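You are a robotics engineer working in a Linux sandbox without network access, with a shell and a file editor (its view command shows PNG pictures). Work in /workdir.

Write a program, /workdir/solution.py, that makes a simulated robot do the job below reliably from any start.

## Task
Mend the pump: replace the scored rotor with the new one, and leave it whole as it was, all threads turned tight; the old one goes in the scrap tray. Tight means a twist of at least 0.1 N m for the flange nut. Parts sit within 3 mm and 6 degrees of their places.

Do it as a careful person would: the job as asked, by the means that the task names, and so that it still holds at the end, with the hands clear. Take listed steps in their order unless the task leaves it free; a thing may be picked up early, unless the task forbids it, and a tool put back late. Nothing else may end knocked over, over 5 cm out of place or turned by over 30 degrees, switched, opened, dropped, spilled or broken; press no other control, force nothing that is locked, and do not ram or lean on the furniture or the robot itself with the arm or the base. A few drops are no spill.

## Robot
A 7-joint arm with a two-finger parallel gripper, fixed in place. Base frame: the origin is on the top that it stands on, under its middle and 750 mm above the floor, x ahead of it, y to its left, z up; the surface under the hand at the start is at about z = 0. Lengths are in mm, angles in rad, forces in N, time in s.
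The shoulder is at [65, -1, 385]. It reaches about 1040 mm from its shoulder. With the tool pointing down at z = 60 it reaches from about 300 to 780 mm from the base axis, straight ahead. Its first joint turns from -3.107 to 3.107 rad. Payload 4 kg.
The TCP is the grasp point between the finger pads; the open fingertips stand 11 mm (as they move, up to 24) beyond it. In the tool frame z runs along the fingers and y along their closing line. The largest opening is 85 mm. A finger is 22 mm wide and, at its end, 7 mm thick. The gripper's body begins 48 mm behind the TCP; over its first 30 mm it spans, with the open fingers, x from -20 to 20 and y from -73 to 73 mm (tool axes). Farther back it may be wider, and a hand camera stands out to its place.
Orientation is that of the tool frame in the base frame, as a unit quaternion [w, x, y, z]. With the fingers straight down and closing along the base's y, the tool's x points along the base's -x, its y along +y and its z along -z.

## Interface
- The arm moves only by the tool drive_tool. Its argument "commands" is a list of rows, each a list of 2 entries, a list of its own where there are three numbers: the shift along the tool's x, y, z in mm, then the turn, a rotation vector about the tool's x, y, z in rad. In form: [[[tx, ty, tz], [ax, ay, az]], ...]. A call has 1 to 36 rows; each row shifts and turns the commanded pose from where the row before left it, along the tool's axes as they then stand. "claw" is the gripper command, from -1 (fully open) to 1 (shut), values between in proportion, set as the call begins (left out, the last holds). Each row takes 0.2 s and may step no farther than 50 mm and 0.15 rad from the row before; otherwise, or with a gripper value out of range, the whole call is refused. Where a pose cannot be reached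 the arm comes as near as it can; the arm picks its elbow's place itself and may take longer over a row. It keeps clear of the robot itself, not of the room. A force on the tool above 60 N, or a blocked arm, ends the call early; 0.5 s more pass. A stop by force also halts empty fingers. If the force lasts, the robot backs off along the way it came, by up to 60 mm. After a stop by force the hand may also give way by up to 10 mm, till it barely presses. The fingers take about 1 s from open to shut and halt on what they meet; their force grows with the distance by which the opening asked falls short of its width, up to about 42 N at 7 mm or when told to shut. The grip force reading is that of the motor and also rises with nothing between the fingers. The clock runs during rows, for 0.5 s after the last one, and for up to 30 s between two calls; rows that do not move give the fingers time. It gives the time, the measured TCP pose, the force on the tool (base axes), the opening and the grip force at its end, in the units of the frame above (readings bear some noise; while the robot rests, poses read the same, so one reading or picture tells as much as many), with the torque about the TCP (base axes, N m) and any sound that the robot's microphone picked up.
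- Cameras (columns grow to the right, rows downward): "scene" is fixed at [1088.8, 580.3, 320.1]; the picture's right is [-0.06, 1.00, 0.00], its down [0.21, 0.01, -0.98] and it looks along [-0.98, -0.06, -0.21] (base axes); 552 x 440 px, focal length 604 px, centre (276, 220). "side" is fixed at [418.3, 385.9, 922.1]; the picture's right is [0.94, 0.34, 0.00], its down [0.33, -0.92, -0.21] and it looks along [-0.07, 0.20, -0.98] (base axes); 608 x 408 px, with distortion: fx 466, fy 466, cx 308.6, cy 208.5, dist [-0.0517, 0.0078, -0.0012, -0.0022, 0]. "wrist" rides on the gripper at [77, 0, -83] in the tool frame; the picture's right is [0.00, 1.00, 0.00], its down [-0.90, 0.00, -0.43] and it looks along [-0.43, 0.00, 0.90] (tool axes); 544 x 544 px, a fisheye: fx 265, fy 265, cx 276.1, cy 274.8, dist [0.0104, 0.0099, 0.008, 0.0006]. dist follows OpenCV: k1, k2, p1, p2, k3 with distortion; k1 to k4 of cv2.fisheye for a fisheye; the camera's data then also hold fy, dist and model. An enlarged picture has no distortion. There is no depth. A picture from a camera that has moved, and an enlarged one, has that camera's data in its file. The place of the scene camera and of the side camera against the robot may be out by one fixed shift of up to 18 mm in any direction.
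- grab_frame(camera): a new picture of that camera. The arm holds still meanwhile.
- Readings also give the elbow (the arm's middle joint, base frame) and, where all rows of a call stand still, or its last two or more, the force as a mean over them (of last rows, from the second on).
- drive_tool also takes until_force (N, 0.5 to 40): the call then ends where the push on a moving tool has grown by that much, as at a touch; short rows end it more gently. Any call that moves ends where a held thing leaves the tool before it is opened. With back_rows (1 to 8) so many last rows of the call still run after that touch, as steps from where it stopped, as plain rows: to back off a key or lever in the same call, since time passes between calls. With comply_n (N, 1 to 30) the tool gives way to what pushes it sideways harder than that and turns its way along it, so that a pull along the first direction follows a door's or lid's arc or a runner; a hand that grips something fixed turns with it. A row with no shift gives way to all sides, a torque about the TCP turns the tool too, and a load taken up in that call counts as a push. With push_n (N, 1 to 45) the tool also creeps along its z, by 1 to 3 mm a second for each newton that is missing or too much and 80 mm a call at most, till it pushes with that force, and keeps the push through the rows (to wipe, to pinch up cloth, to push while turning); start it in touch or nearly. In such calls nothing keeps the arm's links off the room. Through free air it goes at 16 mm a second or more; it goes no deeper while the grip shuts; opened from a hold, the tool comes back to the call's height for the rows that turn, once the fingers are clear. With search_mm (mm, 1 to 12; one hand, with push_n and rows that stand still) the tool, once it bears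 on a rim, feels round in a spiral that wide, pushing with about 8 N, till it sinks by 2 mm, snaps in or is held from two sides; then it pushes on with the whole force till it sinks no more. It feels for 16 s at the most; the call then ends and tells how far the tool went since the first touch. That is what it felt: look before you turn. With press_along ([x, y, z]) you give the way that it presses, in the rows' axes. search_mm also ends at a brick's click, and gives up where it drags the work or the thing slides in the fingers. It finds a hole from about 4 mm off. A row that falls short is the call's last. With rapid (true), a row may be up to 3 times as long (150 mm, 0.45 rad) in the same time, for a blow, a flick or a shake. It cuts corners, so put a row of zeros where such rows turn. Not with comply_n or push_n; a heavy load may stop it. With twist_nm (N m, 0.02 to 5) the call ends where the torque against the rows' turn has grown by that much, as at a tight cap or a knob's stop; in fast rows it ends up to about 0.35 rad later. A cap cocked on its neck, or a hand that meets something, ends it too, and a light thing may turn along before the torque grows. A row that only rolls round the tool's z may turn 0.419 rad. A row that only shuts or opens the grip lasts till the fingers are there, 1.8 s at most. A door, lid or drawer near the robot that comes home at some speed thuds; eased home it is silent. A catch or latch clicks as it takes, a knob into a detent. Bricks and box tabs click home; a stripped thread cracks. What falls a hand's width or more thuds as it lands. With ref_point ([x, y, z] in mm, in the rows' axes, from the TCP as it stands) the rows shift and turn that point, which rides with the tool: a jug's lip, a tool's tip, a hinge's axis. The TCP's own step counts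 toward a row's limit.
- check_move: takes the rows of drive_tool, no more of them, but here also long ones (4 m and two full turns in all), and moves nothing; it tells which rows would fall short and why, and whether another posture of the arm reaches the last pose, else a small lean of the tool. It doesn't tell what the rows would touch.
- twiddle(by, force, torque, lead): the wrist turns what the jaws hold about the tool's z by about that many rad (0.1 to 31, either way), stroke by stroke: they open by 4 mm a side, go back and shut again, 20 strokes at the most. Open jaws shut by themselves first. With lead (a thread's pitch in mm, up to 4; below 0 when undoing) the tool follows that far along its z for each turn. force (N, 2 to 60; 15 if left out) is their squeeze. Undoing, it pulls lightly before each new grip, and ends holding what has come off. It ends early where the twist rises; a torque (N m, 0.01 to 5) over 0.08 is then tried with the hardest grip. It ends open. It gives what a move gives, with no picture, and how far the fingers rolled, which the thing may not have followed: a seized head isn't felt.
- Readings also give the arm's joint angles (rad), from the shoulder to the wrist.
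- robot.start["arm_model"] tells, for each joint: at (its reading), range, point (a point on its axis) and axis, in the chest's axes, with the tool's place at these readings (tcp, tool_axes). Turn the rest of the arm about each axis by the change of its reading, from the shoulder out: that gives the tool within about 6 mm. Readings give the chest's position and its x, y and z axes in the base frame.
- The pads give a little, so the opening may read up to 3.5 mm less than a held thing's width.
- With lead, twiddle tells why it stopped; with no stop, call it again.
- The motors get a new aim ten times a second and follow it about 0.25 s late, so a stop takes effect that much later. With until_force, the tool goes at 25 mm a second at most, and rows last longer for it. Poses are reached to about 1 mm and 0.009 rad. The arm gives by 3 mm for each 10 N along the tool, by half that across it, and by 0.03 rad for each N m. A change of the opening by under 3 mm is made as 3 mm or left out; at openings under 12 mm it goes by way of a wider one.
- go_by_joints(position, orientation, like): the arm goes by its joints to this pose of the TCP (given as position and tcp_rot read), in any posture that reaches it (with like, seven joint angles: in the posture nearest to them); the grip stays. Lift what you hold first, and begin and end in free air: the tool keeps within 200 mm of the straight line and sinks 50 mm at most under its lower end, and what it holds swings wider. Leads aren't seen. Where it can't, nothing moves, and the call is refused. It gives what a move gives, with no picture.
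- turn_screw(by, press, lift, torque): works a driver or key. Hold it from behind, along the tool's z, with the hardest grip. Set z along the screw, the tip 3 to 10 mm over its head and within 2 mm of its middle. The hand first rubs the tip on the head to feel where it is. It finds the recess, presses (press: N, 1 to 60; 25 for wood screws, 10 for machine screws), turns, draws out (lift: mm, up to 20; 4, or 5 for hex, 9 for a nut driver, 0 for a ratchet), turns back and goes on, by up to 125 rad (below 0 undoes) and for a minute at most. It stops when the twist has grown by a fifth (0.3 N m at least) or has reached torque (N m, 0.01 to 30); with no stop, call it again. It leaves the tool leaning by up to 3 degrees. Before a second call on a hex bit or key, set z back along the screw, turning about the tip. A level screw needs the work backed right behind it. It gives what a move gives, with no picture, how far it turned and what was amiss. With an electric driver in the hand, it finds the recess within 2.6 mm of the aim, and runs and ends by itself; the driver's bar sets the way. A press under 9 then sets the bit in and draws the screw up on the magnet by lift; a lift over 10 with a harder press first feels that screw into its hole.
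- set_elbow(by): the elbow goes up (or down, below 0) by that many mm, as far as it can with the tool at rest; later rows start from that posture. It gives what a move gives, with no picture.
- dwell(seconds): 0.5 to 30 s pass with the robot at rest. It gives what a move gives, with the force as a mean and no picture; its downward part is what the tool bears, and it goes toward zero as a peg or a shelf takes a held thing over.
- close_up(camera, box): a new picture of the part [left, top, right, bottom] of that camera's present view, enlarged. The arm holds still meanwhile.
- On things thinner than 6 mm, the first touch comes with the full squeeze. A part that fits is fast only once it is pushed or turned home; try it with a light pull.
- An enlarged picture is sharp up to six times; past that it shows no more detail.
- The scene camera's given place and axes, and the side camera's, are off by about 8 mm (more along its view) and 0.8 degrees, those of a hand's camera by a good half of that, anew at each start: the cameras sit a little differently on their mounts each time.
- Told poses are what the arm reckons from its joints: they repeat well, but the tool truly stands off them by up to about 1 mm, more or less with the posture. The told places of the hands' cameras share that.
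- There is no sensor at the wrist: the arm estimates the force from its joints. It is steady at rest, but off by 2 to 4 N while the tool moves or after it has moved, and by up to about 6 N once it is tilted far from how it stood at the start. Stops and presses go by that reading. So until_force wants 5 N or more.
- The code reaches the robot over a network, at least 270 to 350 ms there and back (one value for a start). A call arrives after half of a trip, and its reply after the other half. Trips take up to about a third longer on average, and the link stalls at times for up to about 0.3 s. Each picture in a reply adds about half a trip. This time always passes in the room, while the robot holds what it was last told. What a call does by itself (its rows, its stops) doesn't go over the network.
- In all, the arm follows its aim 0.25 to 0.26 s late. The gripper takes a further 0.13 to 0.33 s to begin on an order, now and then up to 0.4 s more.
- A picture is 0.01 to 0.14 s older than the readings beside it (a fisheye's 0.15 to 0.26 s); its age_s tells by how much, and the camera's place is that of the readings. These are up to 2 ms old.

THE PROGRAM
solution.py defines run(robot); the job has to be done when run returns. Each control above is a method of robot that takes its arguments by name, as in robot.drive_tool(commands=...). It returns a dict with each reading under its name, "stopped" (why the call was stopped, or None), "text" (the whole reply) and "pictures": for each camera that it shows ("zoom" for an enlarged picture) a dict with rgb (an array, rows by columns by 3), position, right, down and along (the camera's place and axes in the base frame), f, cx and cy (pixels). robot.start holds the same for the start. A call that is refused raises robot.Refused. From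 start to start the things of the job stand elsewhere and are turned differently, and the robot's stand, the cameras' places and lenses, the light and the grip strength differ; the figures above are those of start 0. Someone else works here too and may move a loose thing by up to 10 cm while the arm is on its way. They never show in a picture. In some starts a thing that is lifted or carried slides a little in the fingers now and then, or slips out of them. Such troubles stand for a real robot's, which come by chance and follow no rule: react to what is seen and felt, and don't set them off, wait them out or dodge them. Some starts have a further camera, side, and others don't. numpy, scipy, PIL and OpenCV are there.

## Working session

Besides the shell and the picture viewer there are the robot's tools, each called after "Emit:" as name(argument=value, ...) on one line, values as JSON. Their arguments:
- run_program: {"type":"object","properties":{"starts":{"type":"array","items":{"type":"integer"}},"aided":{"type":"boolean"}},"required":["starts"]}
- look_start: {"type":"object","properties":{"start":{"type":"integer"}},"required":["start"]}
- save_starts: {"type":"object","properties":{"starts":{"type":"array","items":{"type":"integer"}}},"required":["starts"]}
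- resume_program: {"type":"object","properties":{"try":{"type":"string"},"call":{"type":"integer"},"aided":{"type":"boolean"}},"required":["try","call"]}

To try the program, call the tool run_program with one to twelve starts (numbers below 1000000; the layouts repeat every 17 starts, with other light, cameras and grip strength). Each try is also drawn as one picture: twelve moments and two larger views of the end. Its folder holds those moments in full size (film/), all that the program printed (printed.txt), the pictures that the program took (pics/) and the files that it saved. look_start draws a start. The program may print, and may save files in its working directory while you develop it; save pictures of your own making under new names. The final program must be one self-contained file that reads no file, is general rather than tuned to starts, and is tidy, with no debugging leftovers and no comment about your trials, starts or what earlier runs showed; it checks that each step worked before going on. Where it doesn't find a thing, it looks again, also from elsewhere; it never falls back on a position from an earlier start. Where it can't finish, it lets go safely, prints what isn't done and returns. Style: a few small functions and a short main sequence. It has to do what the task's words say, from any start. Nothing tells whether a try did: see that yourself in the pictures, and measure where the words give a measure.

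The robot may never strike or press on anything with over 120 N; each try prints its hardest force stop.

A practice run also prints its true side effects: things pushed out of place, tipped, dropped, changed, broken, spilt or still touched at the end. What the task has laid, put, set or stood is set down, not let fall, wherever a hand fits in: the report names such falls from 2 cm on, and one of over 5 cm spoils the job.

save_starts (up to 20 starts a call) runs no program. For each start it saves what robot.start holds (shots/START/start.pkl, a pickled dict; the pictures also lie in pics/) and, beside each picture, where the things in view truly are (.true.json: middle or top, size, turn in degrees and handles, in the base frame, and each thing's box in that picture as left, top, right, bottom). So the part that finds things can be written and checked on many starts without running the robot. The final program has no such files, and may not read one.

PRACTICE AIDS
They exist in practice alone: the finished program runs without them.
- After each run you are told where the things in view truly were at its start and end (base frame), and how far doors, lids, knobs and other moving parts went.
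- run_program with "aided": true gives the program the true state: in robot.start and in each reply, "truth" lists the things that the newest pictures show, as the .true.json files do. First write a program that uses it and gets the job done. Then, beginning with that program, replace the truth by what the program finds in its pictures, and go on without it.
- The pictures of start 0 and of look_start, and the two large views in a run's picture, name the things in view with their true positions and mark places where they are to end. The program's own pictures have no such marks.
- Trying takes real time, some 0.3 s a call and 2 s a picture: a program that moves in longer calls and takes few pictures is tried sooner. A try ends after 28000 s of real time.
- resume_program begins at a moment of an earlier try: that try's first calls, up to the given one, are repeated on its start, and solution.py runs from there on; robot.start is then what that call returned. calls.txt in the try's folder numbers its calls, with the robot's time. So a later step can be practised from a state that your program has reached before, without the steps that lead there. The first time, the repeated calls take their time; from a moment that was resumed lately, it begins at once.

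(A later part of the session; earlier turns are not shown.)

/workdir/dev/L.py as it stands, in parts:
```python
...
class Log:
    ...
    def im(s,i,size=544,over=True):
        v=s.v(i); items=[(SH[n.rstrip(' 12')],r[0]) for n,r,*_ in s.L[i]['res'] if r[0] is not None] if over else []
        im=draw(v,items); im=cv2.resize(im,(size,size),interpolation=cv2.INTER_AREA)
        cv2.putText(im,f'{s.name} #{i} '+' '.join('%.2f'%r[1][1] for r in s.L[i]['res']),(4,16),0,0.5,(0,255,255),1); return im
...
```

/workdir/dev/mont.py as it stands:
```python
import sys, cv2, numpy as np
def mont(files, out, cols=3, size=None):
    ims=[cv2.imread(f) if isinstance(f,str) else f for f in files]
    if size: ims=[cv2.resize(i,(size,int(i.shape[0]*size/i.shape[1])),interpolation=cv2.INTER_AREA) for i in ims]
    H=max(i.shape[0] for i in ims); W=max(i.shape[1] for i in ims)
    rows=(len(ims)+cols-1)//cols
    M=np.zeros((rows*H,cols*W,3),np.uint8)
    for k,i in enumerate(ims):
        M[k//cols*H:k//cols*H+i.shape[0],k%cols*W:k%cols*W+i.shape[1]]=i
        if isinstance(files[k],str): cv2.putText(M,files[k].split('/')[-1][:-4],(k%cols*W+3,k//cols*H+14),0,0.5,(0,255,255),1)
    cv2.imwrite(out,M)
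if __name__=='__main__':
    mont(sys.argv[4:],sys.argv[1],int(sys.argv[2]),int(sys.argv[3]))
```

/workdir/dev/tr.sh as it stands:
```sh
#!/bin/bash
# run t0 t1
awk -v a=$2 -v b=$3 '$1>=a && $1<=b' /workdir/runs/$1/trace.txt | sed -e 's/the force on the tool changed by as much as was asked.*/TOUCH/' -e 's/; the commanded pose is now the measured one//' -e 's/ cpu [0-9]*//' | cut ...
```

Emit:
run_program(starts=[2000,2001,2002,2003,2004,2005,2006,2007,2008,2009,2010,2011])

```text
start 2000: the program ran to its end; ended at 1481 s after 433 calls; force stops 0; side effects: none; picture: runs/035_start2000/film.png
truly, at the start (base frame, mm): new rotor middle [297.0, 353.0, 33.0], turned -99.0 degrees; pump cover middle [510.0, 250.0, 49.0], turned 0.0 degrees; flange nut middle [460.0, 250.0, 51.0], turned 0.0 degrees; flange nut middle [560.0, 250.0, 51.0], turned 0.0 degrees; scored rotor middle [510.0, 250.0, 46.0], turned 0.0 degrees; pump scrap top [710.0, 270.0, 4.0], turned 0.0 degrees; scrap tray middle [710.0, 270.0, 16.0], turned 0.0 degrees; leaflet middle [599.0, 467.0, 133.0], turned -2.0 degrees
truly, at the end (base frame, mm): new rotor middle [510.0, 250.0, 46.0], turned -120.0 degrees; pump cover middle [511.0, 250.0, 49.0], turned 0.0 degrees; flange nut middle [460.0, 250.0, 51.0], turned -144.0 degrees; flange nut middle [560.0, 250.0, 51.0], turned 97.0 degrees; scored rotor middle [699.0, 266.0, 37.0], turned 0.0 degrees; pump scrap top [710.0, 270.0, 4.0], turned 0.0 degrees; leaflet middle [599.0, 467.0, 133.0], turned -2.0 degrees; scrap tray middle [710.0, 270.0, 16.0], turned 0.0 degrees; bolt middle [950.0, 270.0, 9.0], turned 0.0 degrees
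356 nut 1: dropped on purpose
1478 The pump is mended.
cpu 59

start 2001: the program ran to its end; ended at 1541 s after 467 calls; force stops 0; side effects: none; picture: runs/035_start2001/film.png
truly, at the start (base frame, mm): new rotor middle [240.0, 575.0, 33.0], turned 82.0 degrees; pump cover middle [361.0, 573.0, 49.0], turned 45.0 degrees; flange nut middle [325.0, 537.0, 51.0], turned 45.0 degrees; flange nut middle [396.0, 608.0, 51.0], turned 45.0 degrees; scored rotor middle [361.0, 573.0, 46.0], turned 45.0 degrees; pump scrap top [488.0, 728.0, 4.0], turned 45.0 degrees; leaflet middle [130.0, 724.0, 133.0], turned 35.0 degrees; red flat connector middle [32.0, 294.0, 8.0], turned -45.0 degrees; blue flat connector middle [67.0, 258.0, 8.0], turned -45.0 degrees; yellow flat connector middle [103.0, 223.0, 8.0], turned -45.0 degrees; scrap tray middle [488.0, 728.0, 16.0], turned 45.0 degrees
truly, at the end (base frame, mm): new rotor middle [361.0, 573.0, 46.0], turned 105.0 degrees; pump cover middle [361.0, 573.0, 49.0], turned 45.0 degrees; flange nut middle [325.0, 537.0, 51.0], turned 139.0 degrees; flange nut middle [396.0, 608.0, 51.0], turned -161.0 degrees; scored rotor middle [482.0, 719.0, 37.0], turned 45.0 degrees; pump scrap top [488.0, 728.0, 4.0], turned 45.0 degrees; scrap tray middle [488.0, 728.0, 16.0], turned 45.0 degrees; leaflet middle [130.0, 724.0, 133.0], turned 35.0 degrees; bolt middle [657.0, 898.0, 9.0], turned 45.0 degrees
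385 nut 1: dropped on purpose
899 cover: dropped on purpose
1537 The pump is mended.
cpu 63

start 2002: the program ran to its end; ended at 973 s after 342 calls; force stops 0; side effects: none; picture: runs/035_start2002/film.png
truly, at the start (base frame, mm): new rotor middle [246.0, 479.0, 37.0], turned 149.0 degrees; pump cover middle [361.0, 573.0, 49.0], turned 45.0 degrees; flange nut middle [325.0, 537.0, 51.0], turned 45.0 degrees; flange nut middle [396.0, 608.0, 51.0], turned 45.0 degrees; scored rotor middle [361.0, 573.0, 46.0], turned 45.0 degrees; pump scrap top [488.0, 728.0, 4.0], turned 45.0 degrees; yellow flat connector middle [103.0, 223.0, 8.0], turned -45.0 degrees; blue flat connector middle [68.0, 258.0, 8.0], turned -45.0 degrees; red flat connector middle [32.0, 294.0, 8.0], turned -45.0 degrees
truly, at the end (base frame, mm): outer rotor middle [359.0, 571.0, 29.0], turned 45.0 degrees; new rotor middle [246.0, 479.0, 37.0], turned 149.0 degrees; pump cover middle [409.0, 524.0, 32.0], turned 48.0 degrees; flange nut middle [369.0, 448.0, 5.0], turned -75.0 degrees; flange nut middle [461.0, 537.0, 5.0], turned -135.0 degrees; scored rotor middle [361.0, 573.0, 46.0], turned 45.0 degrees; pump scrap top [488.0, 728.0, 4.0], turned 45.0 degrees; scrap tray middle [488.0, 728.0, 16.0], turned 45.0 degrees; leaflet middle [254.0, 813.0, 133.0], turned 46.0 degrees
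690 cover: dropped on purpose
731 cover: the fingers met something on the way down
770 cover: the fingers met something on the way down
810 cover: the fingers met something on the way down
850 cover: the fingers met something on the way down
890 cover: the fingers met something on the way down
930 cover: the fingers met something on the way down
970 cover: the fingers met something on the way down
970 Stopped, as the cover did not get to its place. Not done: take off cover, scrap old rotor, fit new rotor, fit cover, fit nuts.
cpu 52

start 2003: the program ran to its end; ended at 2108 s after 717 calls; force stops 0; side effects: none; picture: runs/035_start2003/film.png
truly, at the start (base frame, mm): new rotor middle [292.0, 399.0, 33.0], turned -47.0 degrees; pump cover middle [510.0, 200.0, 49.0], turned 0.0 degrees; flange nut middle [460.0, 200.0, 51.0], turned 0.0 degrees; flange nut middle [560.0, 200.0, 51.0], turned 0.0 degrees; scored rotor middle [510.0, 200.0, 46.0], turned 0.0 degrees; pump scrap top [710.0, 220.0, 4.0], turned 0.0 degrees; leaflet middle [587.0, 460.0, 133.0], turned 13.0 degrees; scrap tray middle [710.0, 220.0, 16.0], turned 0.0 degrees
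truly, at the end (base frame, mm): new rotor middle [510.0, 200.0, 46.0], turned -60.0 degrees; pump cover middle [511.0, 200.0, 49.0], turned 0.0 degrees; flange nut middle [460.0, 200.0, 51.0], turned 44.0 degrees; flange nut middle [560.0, 200.0, 51.0], turned 165.0 degrees; scored rotor middle [686.0, 211.0, 20.0], turned 117.0 degrees; pump scrap top [711.0, 220.0, 4.0], turned 0.0 degrees; scrap tray middle [711.0, 220.0, 16.0], turned 0.0 degrees; leaflet middle [587.0, 460.0, 133.0], turned 13.0 degrees; bolt middle [950.0, 220.0, 9.0], turned 0.0 degrees
714 scored rotor: dropped on purpose
959 new rotor: dropped on purpose
1069 cover: dropped on purpose
1166 nut 1: dropped on purpose
1624 nut 2: dropped on purpose
2008 nut 2: the arm fell short
2104 The pump is mended.
cpu 498

start 2004: the program ran to its end; ended at 990 s after 270 calls; force stops 0; side effects: none; picture: runs/035_start2004/film.png
truly, at the start (base frame, mm): new rotor middle [462.0, 329.0, 33.0], turned -6.0 degrees; pump cover middle [710.0, 150.0, 49.0], turned 0.0 degrees; flange nut middle [660.0, 150.0, 51.0], turned 0.0 degrees; flange nut middle [760.0, 150.0, 51.0], turned 0.0 degrees; scored rotor middle [710.0, 150.0, 46.0], turned 0.0 degrees; pump scrap top [910.0, 170.0, 4.0], turned 0.0 degrees; red flat connector middle [281.0, 185.0, 8.0], turned -90.0 degrees; blue flat connector middle [281.0, 135.0, 8.0], turned -90.0 degrees; yellow flat connector middle [281.0, 85.0, 8.0], turned -90.0 degrees; leaflet middle [748.0, 401.0, 133.0], turned 4.0 degrees
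truly, at the end (base frame, mm): new rotor middle [462.0, 329.0, 33.0], turned -6.0 degrees; pump cover middle [710.0, 150.0, 49.0], turned 0.0 degrees; flange nut middle [632.0, 56.0, 5.0], turned -120.0 degrees; flange nut middle [785.0, 82.0, 5.0], turned 31.0 degrees; scored rotor middle [710.0, 150.0, 46.0], turned 0.0 degrees; pump scrap top [910.0, 170.0, 4.0], turned 0.0 degrees; scrap tray middle [910.0, 170.0, 16.0], turned 0.0 degrees; leaflet middle [748.0, 401.0, 133.0], turned 4.0 degrees
638 nut 2: dropped on purpose
694 nut 2: the arm fell short
744 nut 2: the arm fell short
793 nut 2: the arm fell short
842 nut 2: the arm fell short
891 nut 2: the arm fell short
939 nut 2: the arm fell short
989 nut 2: the arm fell short
989 Stopped, as the nut 2 did not get to its place. Not done: take off nuts, take off cover, scrap old rotor, fit new rotor, fit cover, fit nuts.
cpu 1354

start 2005: the program ran to its end; ended at 1821 s after 592 calls; force stops 0; side effects: none; picture: runs/035_start2005/film.png
truly, at the start (base frame, mm): new rotor middle [390.0, 610.0, 33.0], turned 31.0 degrees; pump cover middle [254.0, 608.0, 49.0], turned 45.0 degrees; flange nut middle [219.0, 573.0, 51.0], turned 45.0 degrees; flange nut middle [290.0, 644.0, 51.0], turned 45.0 degrees; scored rotor middle [254.0, 608.0, 46.0], turned 45.0 degrees; pump scrap top [382.0, 764.0, 4.0], turned 45.0 degrees
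truly, at the end (base frame, mm): new rotor middle [254.0, 608.0, 46.0], turned 45.0 degrees; pump cover middle [255.0, 609.0, 49.0], turned 45.0 degrees; flange nut middle [219.0, 573.0, 51.0], turned 28.0 degrees; flange nut middle [290.0, 644.0, 51.0], turned -92.0 degrees; scored rotor middle [385.0, 747.0, 34.0], turned 156.0 degrees; pump scrap top [382.0, 764.0, 4.0], turned 45.0 degrees; scrap tray middle [382.0, 764.0, 16.0], turned 45.0 degrees; leaflet middle [120.0, 846.0, 133.0], turned 42.0 degrees; bolt middle [551.0, 933.0, 9.0], turned 45.0 degrees
380 nut 1: dropped on purpose
737 cover: dropped on purpose
824 scored rotor: dropped on purpose
994 new rotor: dropped on purpose
1234 nut 1: it slipped out of the fingers
1818 The pump is mended.
cpu 142

start 2006: the program ran to its end; ended at 2757 s after 958 calls; force stops 0; side effects: none; picture: runs/035_start2006/film.png
truly, at the start (base frame, mm): new rotor middle [153.0, 451.0, 33.0], turned 165.0 degrees; pump cover middle [325.0, 537.0, 49.0], turned 45.0 degrees; flange nut middle [290.0, 502.0, 51.0], turned 45.0 degrees; flange nut middle [361.0, 573.0, 51.0], turned 45.0 degrees; scored rotor middle [325.0, 537.0, 46.0], turned 45.0 degrees; pump scrap top [452.0, 693.0, 4.0], turned 45.0 degrees
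truly, at the end (base frame, mm): new rotor middle [325.0, 537.0, 46.0], turned 165.0 degrees; pump cover middle [326.0, 538.0, 49.0], turned 45.0 degrees; flange nut middle [290.0, 502.0, 51.0], turned 28.0 degrees; flange nut middle [361.0, 573.0, 51.0], turned -89.0 degrees; scored rotor middle [446.0, 683.0, 37.0], turned 45.0 degrees; pump scrap top [452.0, 693.0, 4.0], turned 45.0 degrees; scrap tray middle [452.0, 693.0, 16.0], turned 45.0 degrees; leaflet middle [138.0, 764.0, 133.0], turned 44.0 degrees; bolt middle [622.0, 863.0, 9.0], turned 45.0 degrees
816 new rotor: dropped on purpose
936 new rotor: it slipped out of the fingers
1202 new rotor: it slipped out of the fingers
1584 nut 1: dropped on purpose
1917 nut 1: the arm fell short
2114 nut 1: the arm fell short
2308 nut 1: the arm fell short
2356 nut 1: the arm fell short
2403 nut 1: the arm fell short
2754 The pump is mended.
cpu 785

start 2007: the program ran to its end; ended at 1809 s after 646 calls; force stops 0; side effects: none; picture: runs/035_start2007/film.png
truly, at the start (base frame, mm): new rotor middle [500.0, 443.0, 33.0], turned 1.0 degrees; pump cover middle [325.0, 537.0, 49.0], turned 45.0 degrees; flange nut middle [290.0, 502.0, 51.0], turned 45.0 degrees; flange nut middle [361.0, 573.0, 51.0], turned 45.0 degrees; scored rotor middle [325.0, 537.0, 46.0], turned 45.0 degrees; pump scrap top [452.0, 693.0, 4.0], turned 45.0 degrees
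truly, at the end (base frame, mm): outer rotor middle [323.0, 535.0, 29.0], turned 45.0 degrees; new rotor middle [552.0, 532.0, 16.0], turned -151.0 degrees; pump cover middle [413.0, 392.0, 13.0], turned 45.0 degrees; flange nut middle [332.0, 413.0, 5.0], turned 105.0 degrees; flange nut middle [449.0, 529.0, 5.0], turned -75.0 degrees; scored rotor middle [443.0, 676.0, 37.0], turned 53.0 degrees; pump scrap top [452.0, 693.0, 4.0], turned 45.0 degrees; scrap tray middle [452.0, 693.0, 16.0], turned 45.0 degrees; bolt middle [622.0, 863.0, 9.0], turned 45.0 degrees; leaflet middle [135.0, 592.0, 133.0], turned 43.0 degrees
349 nut 1: dropped on purpose
401 nut 2: it slipped out of the fingers
744 cover: dropped on purpose
829 scored rotor: dropped on purpose
914 new rotor: dropped on purpose
969 new rotor: it slipped out of the fingers
1152 new rotor: it slipped out of the fingers
1281 new rotor: there is no free table to set it on
1412 new rotor: there is no free table to set it on
1541 new rotor: there is no free table to set it on
1673 new rotor: there is no free table to set it on
1804 new rotor: there is no free table to set it on
1804 Stopped, as the new rotor did not get to its place. Not done: fit new rotor, fit cover, fit nuts.
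cpu 726

start 2008: the program ran to its end; ended at 2077 s after 722 calls; force stops 0; side effects: none; picture: runs/035_start2008/film.png
truly, at the start (base frame, mm): new rotor middle [272.0, 414.0, 33.0], turned -110.0 degrees; pump cover middle [325.0, 537.0, 49.0], turned 45.0 degrees; flange nut middle [290.0, 502.0, 51.0], turned 45.0 degrees; flange nut middle [361.0, 573.0, 51.0], turned 45.0 degrees; scored rotor middle [325.0, 537.0, 46.0], turned 45.0 degrees; pump scrap top [452.0, 693.0, 4.0], turned 45.0 degrees; leaflet middle [137.0, 753.0, 133.0], turned 48.0 degrees; scrap tray middle [452.0, 693.0, 16.0], turned 45.0 degrees; red flat connector middle [-3.0, 258.0, 8.0], turned -45.0 degrees; blue flat connector middle [32.0, 223.0, 8.0], turned -45.0 degrees; yellow flat connector middle [67.0, 188.0, 8.0], turned -45.0 degrees
truly, at the end (base frame, mm): new rotor middle [325.0, 538.0, 46.0], turned -135.0 degrees; pump cover middle [325.0, 538.0, 49.0], turned 45.0 degrees; flange nut middle [290.0, 502.0, 51.0], turned -89.0 degrees; flange nut middle [361.0, 573.0, 51.0], turned 152.0 degrees; scored rotor middle [451.0, 688.0, 34.0], turned -8.0 degrees; pump scrap top [453.0, 693.0, 4.0], turned 45.0 degrees; scrap tray middle [453.0, 693.0, 16.0], turned 45.0 degrees; leaflet middle [137.0, 753.0, 133.0], turned 48.0 degrees; bolt middle [622.0, 863.0, 9.0], turned 45.0 degrees
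346 nut 1: dropped on purpose
870 scored rotor: dropped on purpose
1028 new rotor: dropped on purpose
1189 nut 1: dropped on purpose
1564 nut 1: the arm fell short
1678 nut 2: dropped on purpose
1723 nut 2: the arm fell short
2074 The pump is mended.
cpu 612

start 2009: the program ran to its end; ended at 1657 s after 569 calls; force stops 0; side effects: none; picture: runs/035_start2009/film.png
truly, at the start (base frame, mm): new rotor middle [102.0, 463.0, 33.0], turned -82.0 degrees; pump cover middle [290.0, 502.0, 49.0], turned 45.0 degrees; flange nut middle [255.0, 467.0, 51.0], turned 45.0 degrees; flange nut middle [325.0, 537.0, 51.0], turned 45.0 degrees; scored rotor middle [290.0, 502.0, 46.0], turned 45.0 degrees; pump scrap top [417.0, 658.0, 4.0], turned 45.0 degrees; scrap tray middle [417.0, 658.0, 16.0], turned 45.0 degrees; leaflet middle [57.0, 627.0, 133.0], turned 44.0 degrees
truly, at the end (base frame, mm): new rotor middle [290.0, 502.0, 46.0], turned -75.0 degrees; pump cover middle [290.0, 503.0, 49.0], turned 45.0 degrees; flange nut middle [255.0, 467.0, 51.0], turned 91.0 degrees; flange nut middle [346.0, 526.0, 11.0], turned -73.0 degrees; scored rotor middle [411.0, 644.0, 37.0], turned 62.0 degrees; pump scrap top [417.0, 658.0, 4.0], turned 45.0 degrees; scrap tray middle [417.0, 658.0, 16.0], turned 45.0 degrees; leaflet middle [57.0, 627.0, 133.0], turned 44.0 degrees; bolt middle [587.0, 827.0, 9.0], turned 45.0 degrees
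739 scored rotor: dropped on purpose
1277 nut 2: dropped on purpose
1330 nut 2: the fingers met something on the way down
1387 nut 2: the fingers met something on the way down
1443 nut 2: the fingers met something on the way down
1498 nut 2: the fingers met something on the way down
1552 nut 2: the fingers met something on the way down
1602 nut 2: the fingers met something on the way down
1655 nut 2: the fingers met something on the way down
1655 Stopped, as the nut 2 did not get to its place. Not done: fit nuts.
cpu 178

start 2010: the program ran to its end; ended at 1589 s after 619 calls; force stops 0; side effects: none; picture: runs/035_start2010/film.png
truly, at the start (base frame, mm): new rotor middle [110.0, 438.0, 33.0], turned 69.0 degrees; pump cover middle [325.0, 537.0, 49.0], turned 45.0 degrees; flange nut middle [290.0, 502.0, 51.0], turned 45.0 degrees; flange nut middle [361.0, 573.0, 51.0], turned 45.0 degrees; scored rotor middle [325.0, 537.0, 46.0], turned 45.0 degrees; pump scrap top [452.0, 693.0, 4.0], turned 45.0 degrees; leaflet middle [149.0, 712.0, 133.0], turned 42.0 degrees; blue flat connector middle [32.0, 223.0, 8.0], turned -45.0 degrees; red flat connector middle [-3.0, 258.0, 8.0], turned -45.0 degrees; yellow flat connector middle [67.0, 188.0, 8.0], turned -45.0 degrees
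truly, at the end (base frame, mm): outer rotor middle [323.0, 536.0, 29.0], turned 45.0 degrees; new rotor middle [501.0, 346.0, 30.0], turned 43.0 degrees; pump cover middle [417.0, 443.0, 13.0], turned 45.0 degrees; flange nut middle [337.0, 415.0, 5.0], turned 105.0 degrees; flange nut middle [461.0, 516.0, 5.0], turned -45.0 degrees; scored rotor middle [447.0, 683.0, 37.0], turned 45.0 degrees; pump scrap top [452.0, 693.0, 4.0], turned 45.0 degrees; scrap tray middle [452.0, 693.0, 16.0], turned 45.0 degrees
649 nut 2: dropped on purpose
752 scored rotor: dropped on purpose
910 new rotor: dropped on purpose
1114 new rotor: there is no free table to set it on
1193 new rotor: there is no free table to set it on
1269 new rotor: there is no free table to set it on
1345 new rotor: there is no free table to set it on
1425 new rotor: there is no free table to set it on
1504 new rotor: there is no free table to set it on
1584 new rotor: there is no free table to set it on
1584 Stopped, as the new rotor did not get to its place. Not done: fit new rotor, fit cover, fit nuts.
cpu 348

start 2011: the program ran to its end; ended at 1023 s after 363 calls; force stops 0; side effects: none; picture: runs/035_start2011/film.png
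truly, at the start (base frame, mm): new rotor middle [110.0, 388.0, 33.0], turned -45.0 degrees; pump cover middle [325.0, 537.0, 49.0], turned 45.0 degrees; flange nut middle [290.0, 502.0, 51.0], turned 45.0 degrees; flange nut middle [361.0, 573.0, 51.0], turned 45.0 degrees; scored rotor middle [325.0, 537.0, 46.0], turned 45.0 degrees; pump scrap top [452.0, 693.0, 4.0], turned 45.0 degrees
truly, at the end (base frame, mm): outer rotor middle [323.0, 535.0, 29.0], turned 45.0 degrees; new rotor middle [110.0, 388.0, 33.0], turned -45.0 degrees; pump cover middle [377.0, 482.0, 30.0], turned 44.0 degrees; flange nut middle [331.0, 412.0, 5.0], turned -15.0 degrees; flange nut middle [448.0, 525.0, 5.0], turned -75.0 degrees; scored rotor middle [325.0, 538.0, 46.0], turned 45.0 degrees; pump scrap top [452.0, 693.0, 4.0], turned 45.0 degrees; scrap tray middle [452.0, 693.0, 16.0], turned 45.0 degrees; leaflet middle [123.0, 673.0, 133.0], turned 35.0 degrees
347 nut 1: dropped on purpose
746 cover: dropped on purpose
784 cover: the fingers met something on the way down
825 cover: the fingers met something on the way down
866 cover: the fingers met something on the way down
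902 cover: the fingers met something on the way down
943 cover: the fingers met something on the way down
984 cover: the fingers met something on the way down
1020 cover: the fingers met something on the way down
1020 Stopped, as the cover did not get to its place. Not done: take off cover, scrap old rotor, fit new rotor, fit cover, fit nuts.
cpu 70
```

```bash
cd /workdir; dev/tr.sh 035_start2002 685 900 170 | grep -v "n 18 "; echo; dev/tr.sh 035_start2011 740 870 170; echo; dev/tr.sh 035_start2004 630 750 330; echo; dev/tr.sh 035_start2009 1270 1660 170 | grep -v "see.* n [0-9][0-9]"; echo; grep -h -B2 "fell short" runs/035_start200[368]/trace.txt | grep -v "!!\|^--" | cut -c1-250
```

```text
685   shut 31.9 22.9 [2.3, 0.1, 0.3] [0.4 0.3 71.5 y-90.2 t0.0]
685  hold cover [0.3 -0.4 -35.2 y-89.8 t0.0] w 31.9 22.9 call 194
688  DROP cover [-5.7 -41.0 84.9 y-180.0 t0.1] call 196
690 !! cover: dropped on purpose
703   see cover [45, 46] n 40 [-6.3 -73.7 26.0 y-178.2 t151.4] 0.92 call 208
716   plan [-5.9 -71.5 22.2 y162.2 t36.3] in part [0.0 0.0 4.5 y17.2 t151.4] call 216
731    call 221 [-11.4 -75.4 34.8 y162.2 t36.4] F [0.1, 0.7, 1.7] w 85.2 0.0 stopped in row 7: TOUCH
731 !! cover: the fingers met something on the way down
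748   see cover [50, 51] n 40 [-6.1 -73.3 26.0 y-178.1 t150.6] 0.89 call 229
760   plan [-5.7 -71.0 22.1 y-158.9 t47.7] in part [0.0 0.0 4.5 y162.8 t151.4] call 237
770    call 241 [-7.8 -78.5 31.5 y-158.9 t47.7] F [-0.3, 0.8, 3.2] w 86.0 0.0 stopped in row 7: TOUCH
770 !! cover: the fingers met something on the way down
782   see cover [55, 56] n 40 [-4.7 -72.6 26.2 y2.3 t150.5] 0.93 call 248
795   plan [-4.5 -70.2 22.4 y162.5 t36.4] in part [0.0 0.0 4.5 y17.2 t151.4] call 256
810    call 261 [-8.5 -75.3 31.4 y161.8 t35.9] F [-0.1, -0.3, 1.7] w 86.0 0.8 stopped in row 7: TOUCH
810 !! cover: the fingers met something on the way down
826   see cover [60, 61] n 40 [-3.6 -71.7 26.7 y-177.3 t149.6] 0.92 call 269
840   plan [-3.4 -69.4 22.8 y-157.9 t48.9] in part [-0.0 -0.0 4.5 y162.8 t151.4] call 277
850    call 281 [-8.0 -76.6 33.0 y-157.8 t48.9] F [1.2, -0.2, 3.0] w 86.0 0.7 stopped in row 7: TOUCH
850 !! cover: the fingers met something on the way down
861   see cover [65, 66] n 40 [-3.2 -69.8 27.0 y4.0 t148.5] 0.93 call 288
875   plan [-3.1 -67.5 23.5 y163.9 t37.6] in part [0.0 -0.0 4.5 y-162.8 t151.4] call 296
890    call 301 [-9.8 -72.0 35.1 y164.0 t37.5] F [-0.4, 0.3, 0.2] w 85.6 0.0 stopped in row 7: TOUCH
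890 !! cover: the fingers met something on the way down

740   shut 31.8 34.3 [1.3, 1.7, 4.3] [-0.2 -0.9 72.3 y-89.7 t0.2]
740  hold cover [-0.8 0.1 -35.8 y-90.2 t0.2] w 31.8 34.3 call 218
744  DROP cover [-0.5 -14.0 84.6 y-179.9 t0.0] call 220
746 !! cover: dropped on purpose
760   see cover [50, 51] n 39 [-3.1 -76.9 25.3 y179.8 t152.2] 0.83 call 232
771   see cover [52, 53] n 18 [-3.0 -76.9 25.4 y-0.3 t151.6] 0.86 call 238
774   plan [-2.8 -74.7 21.5 y-0.3 t37.5] in part [0.0 0.0 4.5 y0.0 t151.4] call 240
784    call 244 [3.8 -81.7 34.0 y-0.2 t36.9] F [-1.1, 1.1, 2.4] w 85.1 0.0 stopped in row 7: TOUCH
784 !! cover: the fingers met something on the way down
796   see cover [55, 56] n 40 [-3.3 -76.5 25.7 y-0.3 t151.8] 0.87 call 251
806   see cover [57, 58] n 18 [-3.0 -76.4 25.5 y-0.4 t152.1] 0.83 call 257
809   plan [-2.8 -74.3 21.5 y160.2 t34.6] in part [0.0 0.0 4.5 y-162.8 t151.4] call 259
825    call 264 [-7.5 -78.0 31.3 y159.7 t34.2] F [-2.0, -1.0, 0.9] w 85.8 0.4 stopped in row 7: TOUCH
825 !! cover: the fingers met something on the way down
841   see cover [60, 61] n 40 [-2.1 -75.5 26.0 y-0.3 t152.2] 0.88 call 272
852   see cover [62, 63] n 18 [-2.4 -75.5 26.2 y-0.2 t151.0] 0.83 call 278
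855   plan [-2.2 -73.4 22.2 y-160.8 t46.9] in part [-0.0 0.0 4.5 y162.8 t151.4] call 280
866    call 284 [-7.7 -80.5 32.6 y-161.2 t46.5] F [-0.4, 1.3, 2.4] w 85.5 0.1 stopped in row 7: TOUCH
866 !! cover: the fingers met something on the way down

630    call 164 [50.7 0.2 86.0 y169.2 t0.3] F [1.4, 1.3, 2.9] w 12.7 21.3 it has come off its thread and is still held ['fingers rolled: -8.378']
631   shut 12.7 21.0 [1.1, 1.3, 3.1] [50.6 0.2 85.8 y169.2 t0.3]
631  hold nut 2 [-0.1 -0.0 -28.1 y90.0 t0.0] w 12.7 21.0 call 165
634   see nut 2 [39] n 19 [50.2 0.2 63.0 y-101.1 t0.3] 0.89 call 168
634   grasp [0.2 0.3 -28.7 y89.8 t0.4]
637  DROP nut 2 [45.3 -15.2 63.2 y-140.1 t0.3] call 169
638 !! nut 2: dropped on purpose
654   see nut 2 [40, 41] n 74 [74.3 -65.5 13.6 y-26.0 t166.1] 0.30 call 178
654   see nut 2 [40, 41] n 235 [72.4 -63.9 1.2 y-26.3 t23.7] 0.44 call 178
690   see nut 2 [42, 43] n 8 None 0.00 call 184
694    call 185 [43.0 -15.9 290.1 y-89.8 t0.5] F [0.2, -0.8, 3.5] w 84.8 0.0 None ['out of reach, approached as far as the arm can: row 5 (row 5: joint 4 at its end (1 is at the shoulder); short by 40.0 mm and 0.0 rad)']
694 !! nut 2: the arm fell short
703   see nut 2 [44, 45] n 74 [74.3 -64.7 8.3 y-45.0 t178.0] 0.31 call 192
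703   see nut 2 [44, 45] n 235 [72.5 -64.0 1.8 y-26.8 t22.9] 0.44 call 192
740   see nut 2 [46, 47] n 8 None 0.00 call 198
744    call 199 [43.4 -15.5 289.9 y-90.0 t0.5] F [-0.7, 0.9, 1.2] w 84.8 0.0 None ['out of reach, approached as far as the arm can: row 5 (row 5: joint 4 at its end (1 is at the shoulder); short by 40.0 mm and 0.0 rad)']
744 !! nut 2: the arm fell short

1271   shut 12.8 21.5 [0.4, -1.0, 1.4] [77.9 -94.9 27.6 y-90.0 t0.3]
1271  hold nut 2 [0.5 -0.2 -28.1 y149.8 t0.3] w 12.8 21.5 call 422
1275  DROP nut 2 [62.1 -41.3 60.7 y59.8 t0.3] call 424
1277 !! nut 2: dropped on purpose
1313   see nut 2 [94, 95] n 8 [56.0 -22.1 4.6 y1.9 t0.0] 0.86 call 439
1316   plan [60.7 -26.9 35.0 y134.9 t31.5] in part [4.6 -4.9 30.4 y133.0 t31.5] call 441
1330    call 445 [65.6 -32.4 43.8 y134.9 t31.6] F [4.3, -0.5, -1.0] w 26.4 0.0 stopped in row 7: TOUCH
1330 !! nut 2: the fingers met something on the way down
1374   see nut 2 [99, 100] n 8 [56.0 -22.8 5.8 y61.8 t0.1] 0.86 call 460
1377   plan [60.7 -27.5 36.2 y-45.1 t31.5] in part [-2.0 -6.4 30.4 y-106.9 t31.5] call 462
1387    call 466 [66.0 -32.0 45.6 y-45.0 t31.3] F [4.5, -1.2, 1.4] w 25.6 0.2 stopped in row 8: TOUCH
1387 !! nut 2: the fingers met something on the way down
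1426   see nut 2 [104, 105] n 8 [56.0 -22.1 4.5 y1.7 t0.5] 0.86 call 481
1429   plan [60.7 -26.8 35.0 y134.9 t31.5] in part [4.6 -4.9 30.4 y133.2 t31.5] call 483
1443    call 487 [65.5 -32.7 44.8 y134.7 t31.4] F [3.0, 0.1, 0.9] w 26.0 0.1 stopped in row 7: TOUCH
1443 !! nut 2: the fingers met something on the way down
1485   see nut 2 [109, 110] n 8 [56.0 -22.0 4.7 y1.7 t0.2] 0.87 call 501
1488   plan [60.7 -26.8 35.1 y-45.1 t31.5] in part [4.6 -4.9 30.4 y-46.8 t31.5] call 503
1498    call 507 [66.0 -31.5 43.0 y-45.4 t31.2] F [4.9, 2.4, 0.8] w 26.4 0.4 stopped in row 7: TOUCH
1498 !! nut 2: the fingers met something on the way down
1537   see nut 2 [114, 115] n 8 [56.0 -22.6 5.5 y-58.2 t0.2] 0.87 call 522
1539   plan [56.0 -26.1 35.9 y89.9 t17.2] in part [3.0 -1.9 30.5 y148.2 t17.2] call 524
1552    call 528 [56.4 -35.1 66.1 y89.7 t17.0] F [2.5, 0.4, 2.2] w 25.6 0.1 stopped in row 3: TOUCH
1552 !! nut 2: the fingers met something on the way down
1591   see nut 2 [119, 120] n 8 [56.1 -22.1 4.7 y61.4 t0.1] 0.88 call 542
1594   plan [56.1 -28.9 35.1 y-90.1 t31.5] in part [-5.9 -3.2 30.4 y-151.5 t31.5] call 544
1602    call 548 [59.2 -41.9 50.4 y-90.5 t31.6] F [3.9, -1.7, 3.1] w 26.0 0.0 stopped in row 6: TOUCH
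1602 !! nut 2: the fingers met something on the way down
1638   see nut 2 [124, 125] n 8 [56.1 -22.3 5.0 y1.8 t0.2] 0.87 call 562
1640   plan [60.8 -27.0 35.4 y134.9 t31.5] in part [4.6 -4.9 30.4 y133.1 t31.5] call 564
1655    call 568 [65.3 -32.4 43.2 y134.5 t31.3] F [3.2, -0.8, 0.8] w 26.4 0.1 stopped in row 8: TOUCH
1655 !! nut 2: the fingers met something on the way down
1655 !! Stopped, as the nut 2 did not get to its place. Not done: fit nuts.

2007    call 686 [50.0 -0.6 134.4 y68.5 t0.1] F [-0.9, 1.1, -1.0] w 26.3 0.1 None ['out of reach, approached as far as the arm can: row 21 (row 21: joint 7 at its end (1 is at the shoulder); short by 0.0 mm and 0.122 rad)']
2008    call 687 [48.5 -1.0 134.1 y68.8 t0.4] F [-0.8, 2.2, -0.3] w 26.3 0.0 None ['out of reach, approached as far as the arm can: row 1 (row 1: joint 7 at its end (1 is at the shoulder); short by 4.0 mm and 0.105 rad)']
1916    call 688 [-50.2 0.1 135.1 y65.0 t0.1] F [4.3, 0.4, -1.3] w 25.9 0.0 None ['out of reach, approached as far as the arm can: row 21 (row 21: joint 7 at its end (1 is at the shoulder); short by 0.0 mm and 0.14 rad)']
1917    call 689 [-50.0 -0.0 135.5 y65.0 t0.2] F [4.1, 0.3, -1.4] w 25.9 0.1 None ['out of reach, approached as far as the arm can: row 1 (row 1: joint 7 at its end (1 is at the shoulder); short by 5.0 mm and 0.122 rad)']
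2112    call 754 [-50.7 0.2 134.4 y64.8 t0.2] F [3.7, -0.5, -0.8] w 26.2 0.0 None ['out of reach, approached as far as the arm can: row 20 (row 20: joint 7 at its end (1 is at the shoulder); short by 0.0 mm and 0.105 rad)']
2114    call 755 [-50.6 -0.6 134.4 y64.9 t0.1] F [1.3, -0.3, -1.7] w 26.2 0.1 None ['out of reach, approached as far as the arm can: row 1 (row 1: joint 7 at its end (1 is at the shoulder); short by 6.0 mm and 0.122 rad)']
2307    call 831 [-50.0 -12.1 135.6 y65.5 t14.9] F [2.5, 0.2, -0.5] w 25.9 0.1 None ['out of reach, approached as far as the arm can: row 23 (row 23: joint 7 at its end (1 is at the shoulder); short by 1.0 mm and 0.122 rad)']
2308    call 832 [-50.1 -11.9 135.9 y65.4 t14.8] F [2.4, 0.2, -0.5] w 25.9 0.0 None ['out of reach, approached as far as the arm can: row 1 (row 1: joint 7 at its end (1 is at the shoulder); short by 13.0 mm and 0.087 rad)']
2354    call 849 [-43.5 -6.6 135.5 y64.9 t12.0] F [2.2, 0.1, -1.8] w 26.2 0.1 None ['out of reach, approached as far as the arm can: row 22 (row 22: joint 7 at its end (1 is at the shoulder); short by 0.0 mm and 0.087 rad)']
2356    call 850 [-43.5 -6.5 135.9 y64.9 t12.0] F [2.0, 0.2, -1.6] w 26.2 0.1 None ['out of reach, approached as far as the arm can: row 1 (row 1: joint 7 at its end (1 is at the shoulder); short by 7.0 mm and 0.122 rad)']
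2401    call 867 [-41.8 0.6 136.6 y64.8 t9.7] F [2.0, -0.2, -2.0] w 25.5 0.1 None ['out of reach, approached as far as the arm can: row 22 (row 22: joint 7 at its end (1 is at the shoulder); short by 0.0 mm and 0.14 rad)']
2403    call 869 [-41.7 0.5 136.7 y64.8 t9.7] F [2.0, -0.1, -2.1] w 25.5 0.1 None ['out of reach, approached as far as the arm can: row 1 (row 1: joint 7 at its end (1 is at the shoulder); short by 4.0 mm and 0.122 rad)']
1563    call 565 [-50.2 -0.5 134.7 y64.9 t0.3] F [-1.8, -0.8, 0.2] w 26.0 0.2 None ['out of reach, approached as far as the arm can: row 20 (row 20: joint 7 at its end (1 is at the shoulder); short by 0.0 mm and 0.052 rad)']
1564    call 566 [-50.1 -0.3 134.7 y64.9 t0.2] F [-1.4, -0.9, -0.5] w 26.0 0.0 None ['out of reach, approached as far as the arm can: row 1 (row 1: joint 7 at its end (1 is at the shoulder); short by 5.0 mm and 0.122 rad)']
1722    call 628 [65.4 -34.0 135.3 y47.1 t10.7] F [1.3, -0.5, 1.2] w 26.4 0.0 None ['out of reach, approached as far as the arm can: row 20 (row 20: joint 7 at its end (1 is at the shoulder); short by 0.0 mm and 0.122 rad)']
1723    call 629 [65.5 -33.7 135.6 y47.0 t10.7] F [1.2, -0.5, 1.3] w 26.4 0.0 None ['out of reach, approached as far as the arm can: row 1 (row 1: joint 7 at its end (1 is at the shoulder); short by 13.0 mm and 0.122 rad)']
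```

```bash
cd /workdir; for d in runs/0*_start*; do [ -f $d/trace.txt ] && awk -v d=$(basename $d) '/ hold /{h=$1; hp=$3" "$4} /held thing left|left the tool/{l=$0} /!!.*slipped/{print d, hp, "dt", $1-h, substr(l,1,60)}' $d/trace.txt; done | head -60; ls runs | wc -l
```

```text
014_start14 new rotor dt 4 656    call 203 [-170.5 156.2 118.4 y-92.9 t0.1] F [0.5, -1.
015_start14 nut 1 dt 10 295    call 79 [-74.9 -80.0 91.4 y-34.5 t0.2] F [0.7, -0.2, 
016_start16 nut 1 dt 9 313    call 89 [-71.3 -71.9 90.1 y-13.8 t0.3] F [-1.3, -0.1,
016_start16 scored rotor dt 2 1140    call 525 [184.8 14.9 101.8 y22.6 t28.9] F [-1.3, -1.
017_start13 nut 1 dt 12 375    call 120 [-80.4 -85.6 92.0 y-67.4 t0.4] F [-0.4, -0.8
017_start16 nut 1 dt 2 894    call 340 [-77.5 -99.7 88.2 y-90.1 t0.1] F [-0.5, -1.8
017_start2 cover [-0.5 dt 2 650    call 196 [-0.0 -0.5 121.8 y-90.1 t0.2] F [-0.2, 0.8, 
018_start8 cover [0.1 dt 2 664    call 193 [-0.9 0.0 121.6 y-89.6 t0.1] F [-0.8, -1.5, 
031_start1228 nut 1 dt 18 373    call 124 [-83.4 -93.2 37.4 y-90.1 t0.1] F [0.9, 0.8, 
031_start824 cover [0.1 dt 4 676    call 197 [-2.0 -76.9 121.5 y-89.9 t0.1] F [0.6, 1.0, 
035_start2005 nut 1 dt 2 1234    call 466 [-71.0 -59.2 54.7 y0.2 t17.2] F [-0.2, 0.4,
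035_start2006 new rotor dt 9 936    call 312 [-18.1 -266.1 81.7 y-7.7 t65.9] F [2.6, -2.1
035_start2006 new rotor dt 4 1202    call 411 [20.9 -249.8 89.7 y59.9 t20.8] F [3.0, 0.4,
035_start2007 nut 2 dt 1 401    call 138 [49.8 0.6 87.9 y-90.2 t0.3] F [0.0, -1.2, -1
035_start2007 new rotor dt 2 969    call 356 [51.6 -190.8 100.6 y-69.5 t0.0] F [1.4, 0.8,
035_start2007 new rotor dt 1 1152    call 419 [124.1 -164.3 90.1 y21.4 t0.4] F [0.7, 1.2,
90
```

```bash
cd /workdir/dev; cat > w7.py <<'EOF'
from L import *
ims=[]
for r,ids in (('035_start2002',(45,46)),('035_start2009',(94,95))):
    g=Log(r); ims+=[g.im(i,500,over=False) for i in ids]
for r in ('035_start2007','035_start2010'):
    g=Log(r); k=[i for i,e in enumerate(g.L) if e['pic'].get('model')=='fisheye'][-1]; ims.append(g.im(k,500,over=False))
mont(ims,'/workdir/dev/a.png',3)
EOF
python3 w7.py; cd ..; dev/tr.sh 035_start2010 905 1200 170 | grep -v "see"; dev/tr.sh 035_start2007 905 1290 170 | grep -v "see"
```

```text
909  DROP new rotor [-28.2 9.5 60.2 y2.3 t0.1] call 304
910 !! new rotor: dropped on purpose
1010   plan [25.9 -5.8 64.3 y-19.1 t17.2] in part [12.7 16.9 38.6 y-127.1 t101.1] call 339
1021   shut 14.1 30.9 [0.8, 1.0, 2.2] [25.7 -6.3 64.4 y-19.1 t17.4]
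1021  hold new rotor [-42.0 0.5 -13.1 y-165.5 t101.3] w 14.1 30.9 call 344
1034    call 349 [-24.0 -263.8 48.1 y-7.1 t66.1] F [-0.3, 1.3, 1.4] w 14.1 30.6 stopped in row 11: TOUCH
1102   plan [0.1 -263.1 55.6 y-1.7 t0.0] in part [3.8 6.5 58.8 y-119.9 t35.3] call 382
1114   shut 14.1 30.8 [-0.1, 0.4, 2.3] [-0.1 -263.4 55.6 y-1.8 t0.2]
1114  hold new rotor [-27.9 0.4 -52.3 y125.4 t35.6] w 14.1 30.8 call 387
1114 !! new rotor: there is no free table to set it on
1116    call 388 [-0.3 -263.3 55.6 y-1.8 t0.1] F [-0.7, -0.2, 2.1] w 14.1 30.4 stopped in row 3: TOUCH
1181   plan [-0.0 -263.2 56.2 y-1.7 t0.0] in part [-7.5 -0.0 58.8 y0.0 t35.3] call 420
1193   shut 14.1 31.0 [0.6, 0.2, 2.1] [-0.3 -262.8 56.4 y-1.9 t0.2]
1193  hold new rotor [-27.5 -0.6 -52.5 y0.1 t35.3] w 14.1 31.0 call 425
1193 !! new rotor: there is no free table to set it on
1194    call 426 [-0.6 -262.7 56.3 y-1.9 t0.2] F [-0.2, -0.5, 2.1] w 14.1 30.6 stopped in row 3: TOUCH
911   shut 13.9 31.8 [-0.3, 1.1, -0.3] [56.9 -190.2 57.1 y-73.8 t0.1]
911  hold new rotor [-0.3 -0.5 -57.0 y149.8 t0.1] w 13.9 31.8 call 323
912  DROP new rotor [55.9 -190.0 14.2 y76.0 t0.2] call 324
914 !! new rotor: dropped on purpose
957   plan [51.9 -190.7 56.7 y-69.4 t0.0] in part [0.0 -0.0 57.0 y-30.0 t0.0] call 350
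967   shut 13.9 31.9 [-0.5, -0.1, 0.7] [52.1 -190.7 57.1 y-69.5 t0.0]
967  hold new rotor [-0.1 -0.1 -57.3 y30.1 t0.0] w 13.9 31.9 call 355
969    call 356 [51.6 -190.8 100.6 y-69.5 t0.0] F [1.4, 0.8, -1.5] w 0.0 25.7 stopped in row 5: the held thing left the tool []
969 !! new rotor: it slipped out of the fingers
1139   plan [123.6 -164.4 34.9 y21.5 t0.0] in part [-21.6 -0.0 35.8 y0.1 t107.0] call 413
1151   shut 13.9 31.9 [1.2, 2.5, -0.1] [124.1 -164.3 35.7 y21.4 t0.2]
1151  hold new rotor [-41.1 -0.0 -10.9 y0.1 t107.2] w 13.9 31.9 call 418
1152    call 419 [124.1 -164.3 90.1 y21.4 t0.4] F [0.7, 1.2, 0.0] w 0.0 25.4 stopped in row 6: the held thing left the tool []
1152 !! new rotor: it slipped out of the fingers
1270   plan [157.1 -151.8 32.4 y70.2 t17.2] in part [-4.9 20.5 39.0 y-76.6 t100.2] call 456
1281   shut 13.6 31.3 [0.2, 0.9, 0.1] [157.5 -151.7 32.4 y70.2 t17.3]
1281  hold new rotor [-42.3 0.4 -13.7 y-36.9 t100.2] w 13.6 31.3 call 461
1281 !! new rotor: there is no free table to set it on
1283    call 462 [157.6 -151.6 32.4 y70.0 t17.3] F [-0.3, 1.2, 0.2] w 13.6 32.2 stopped in row 2: TOUCH
```

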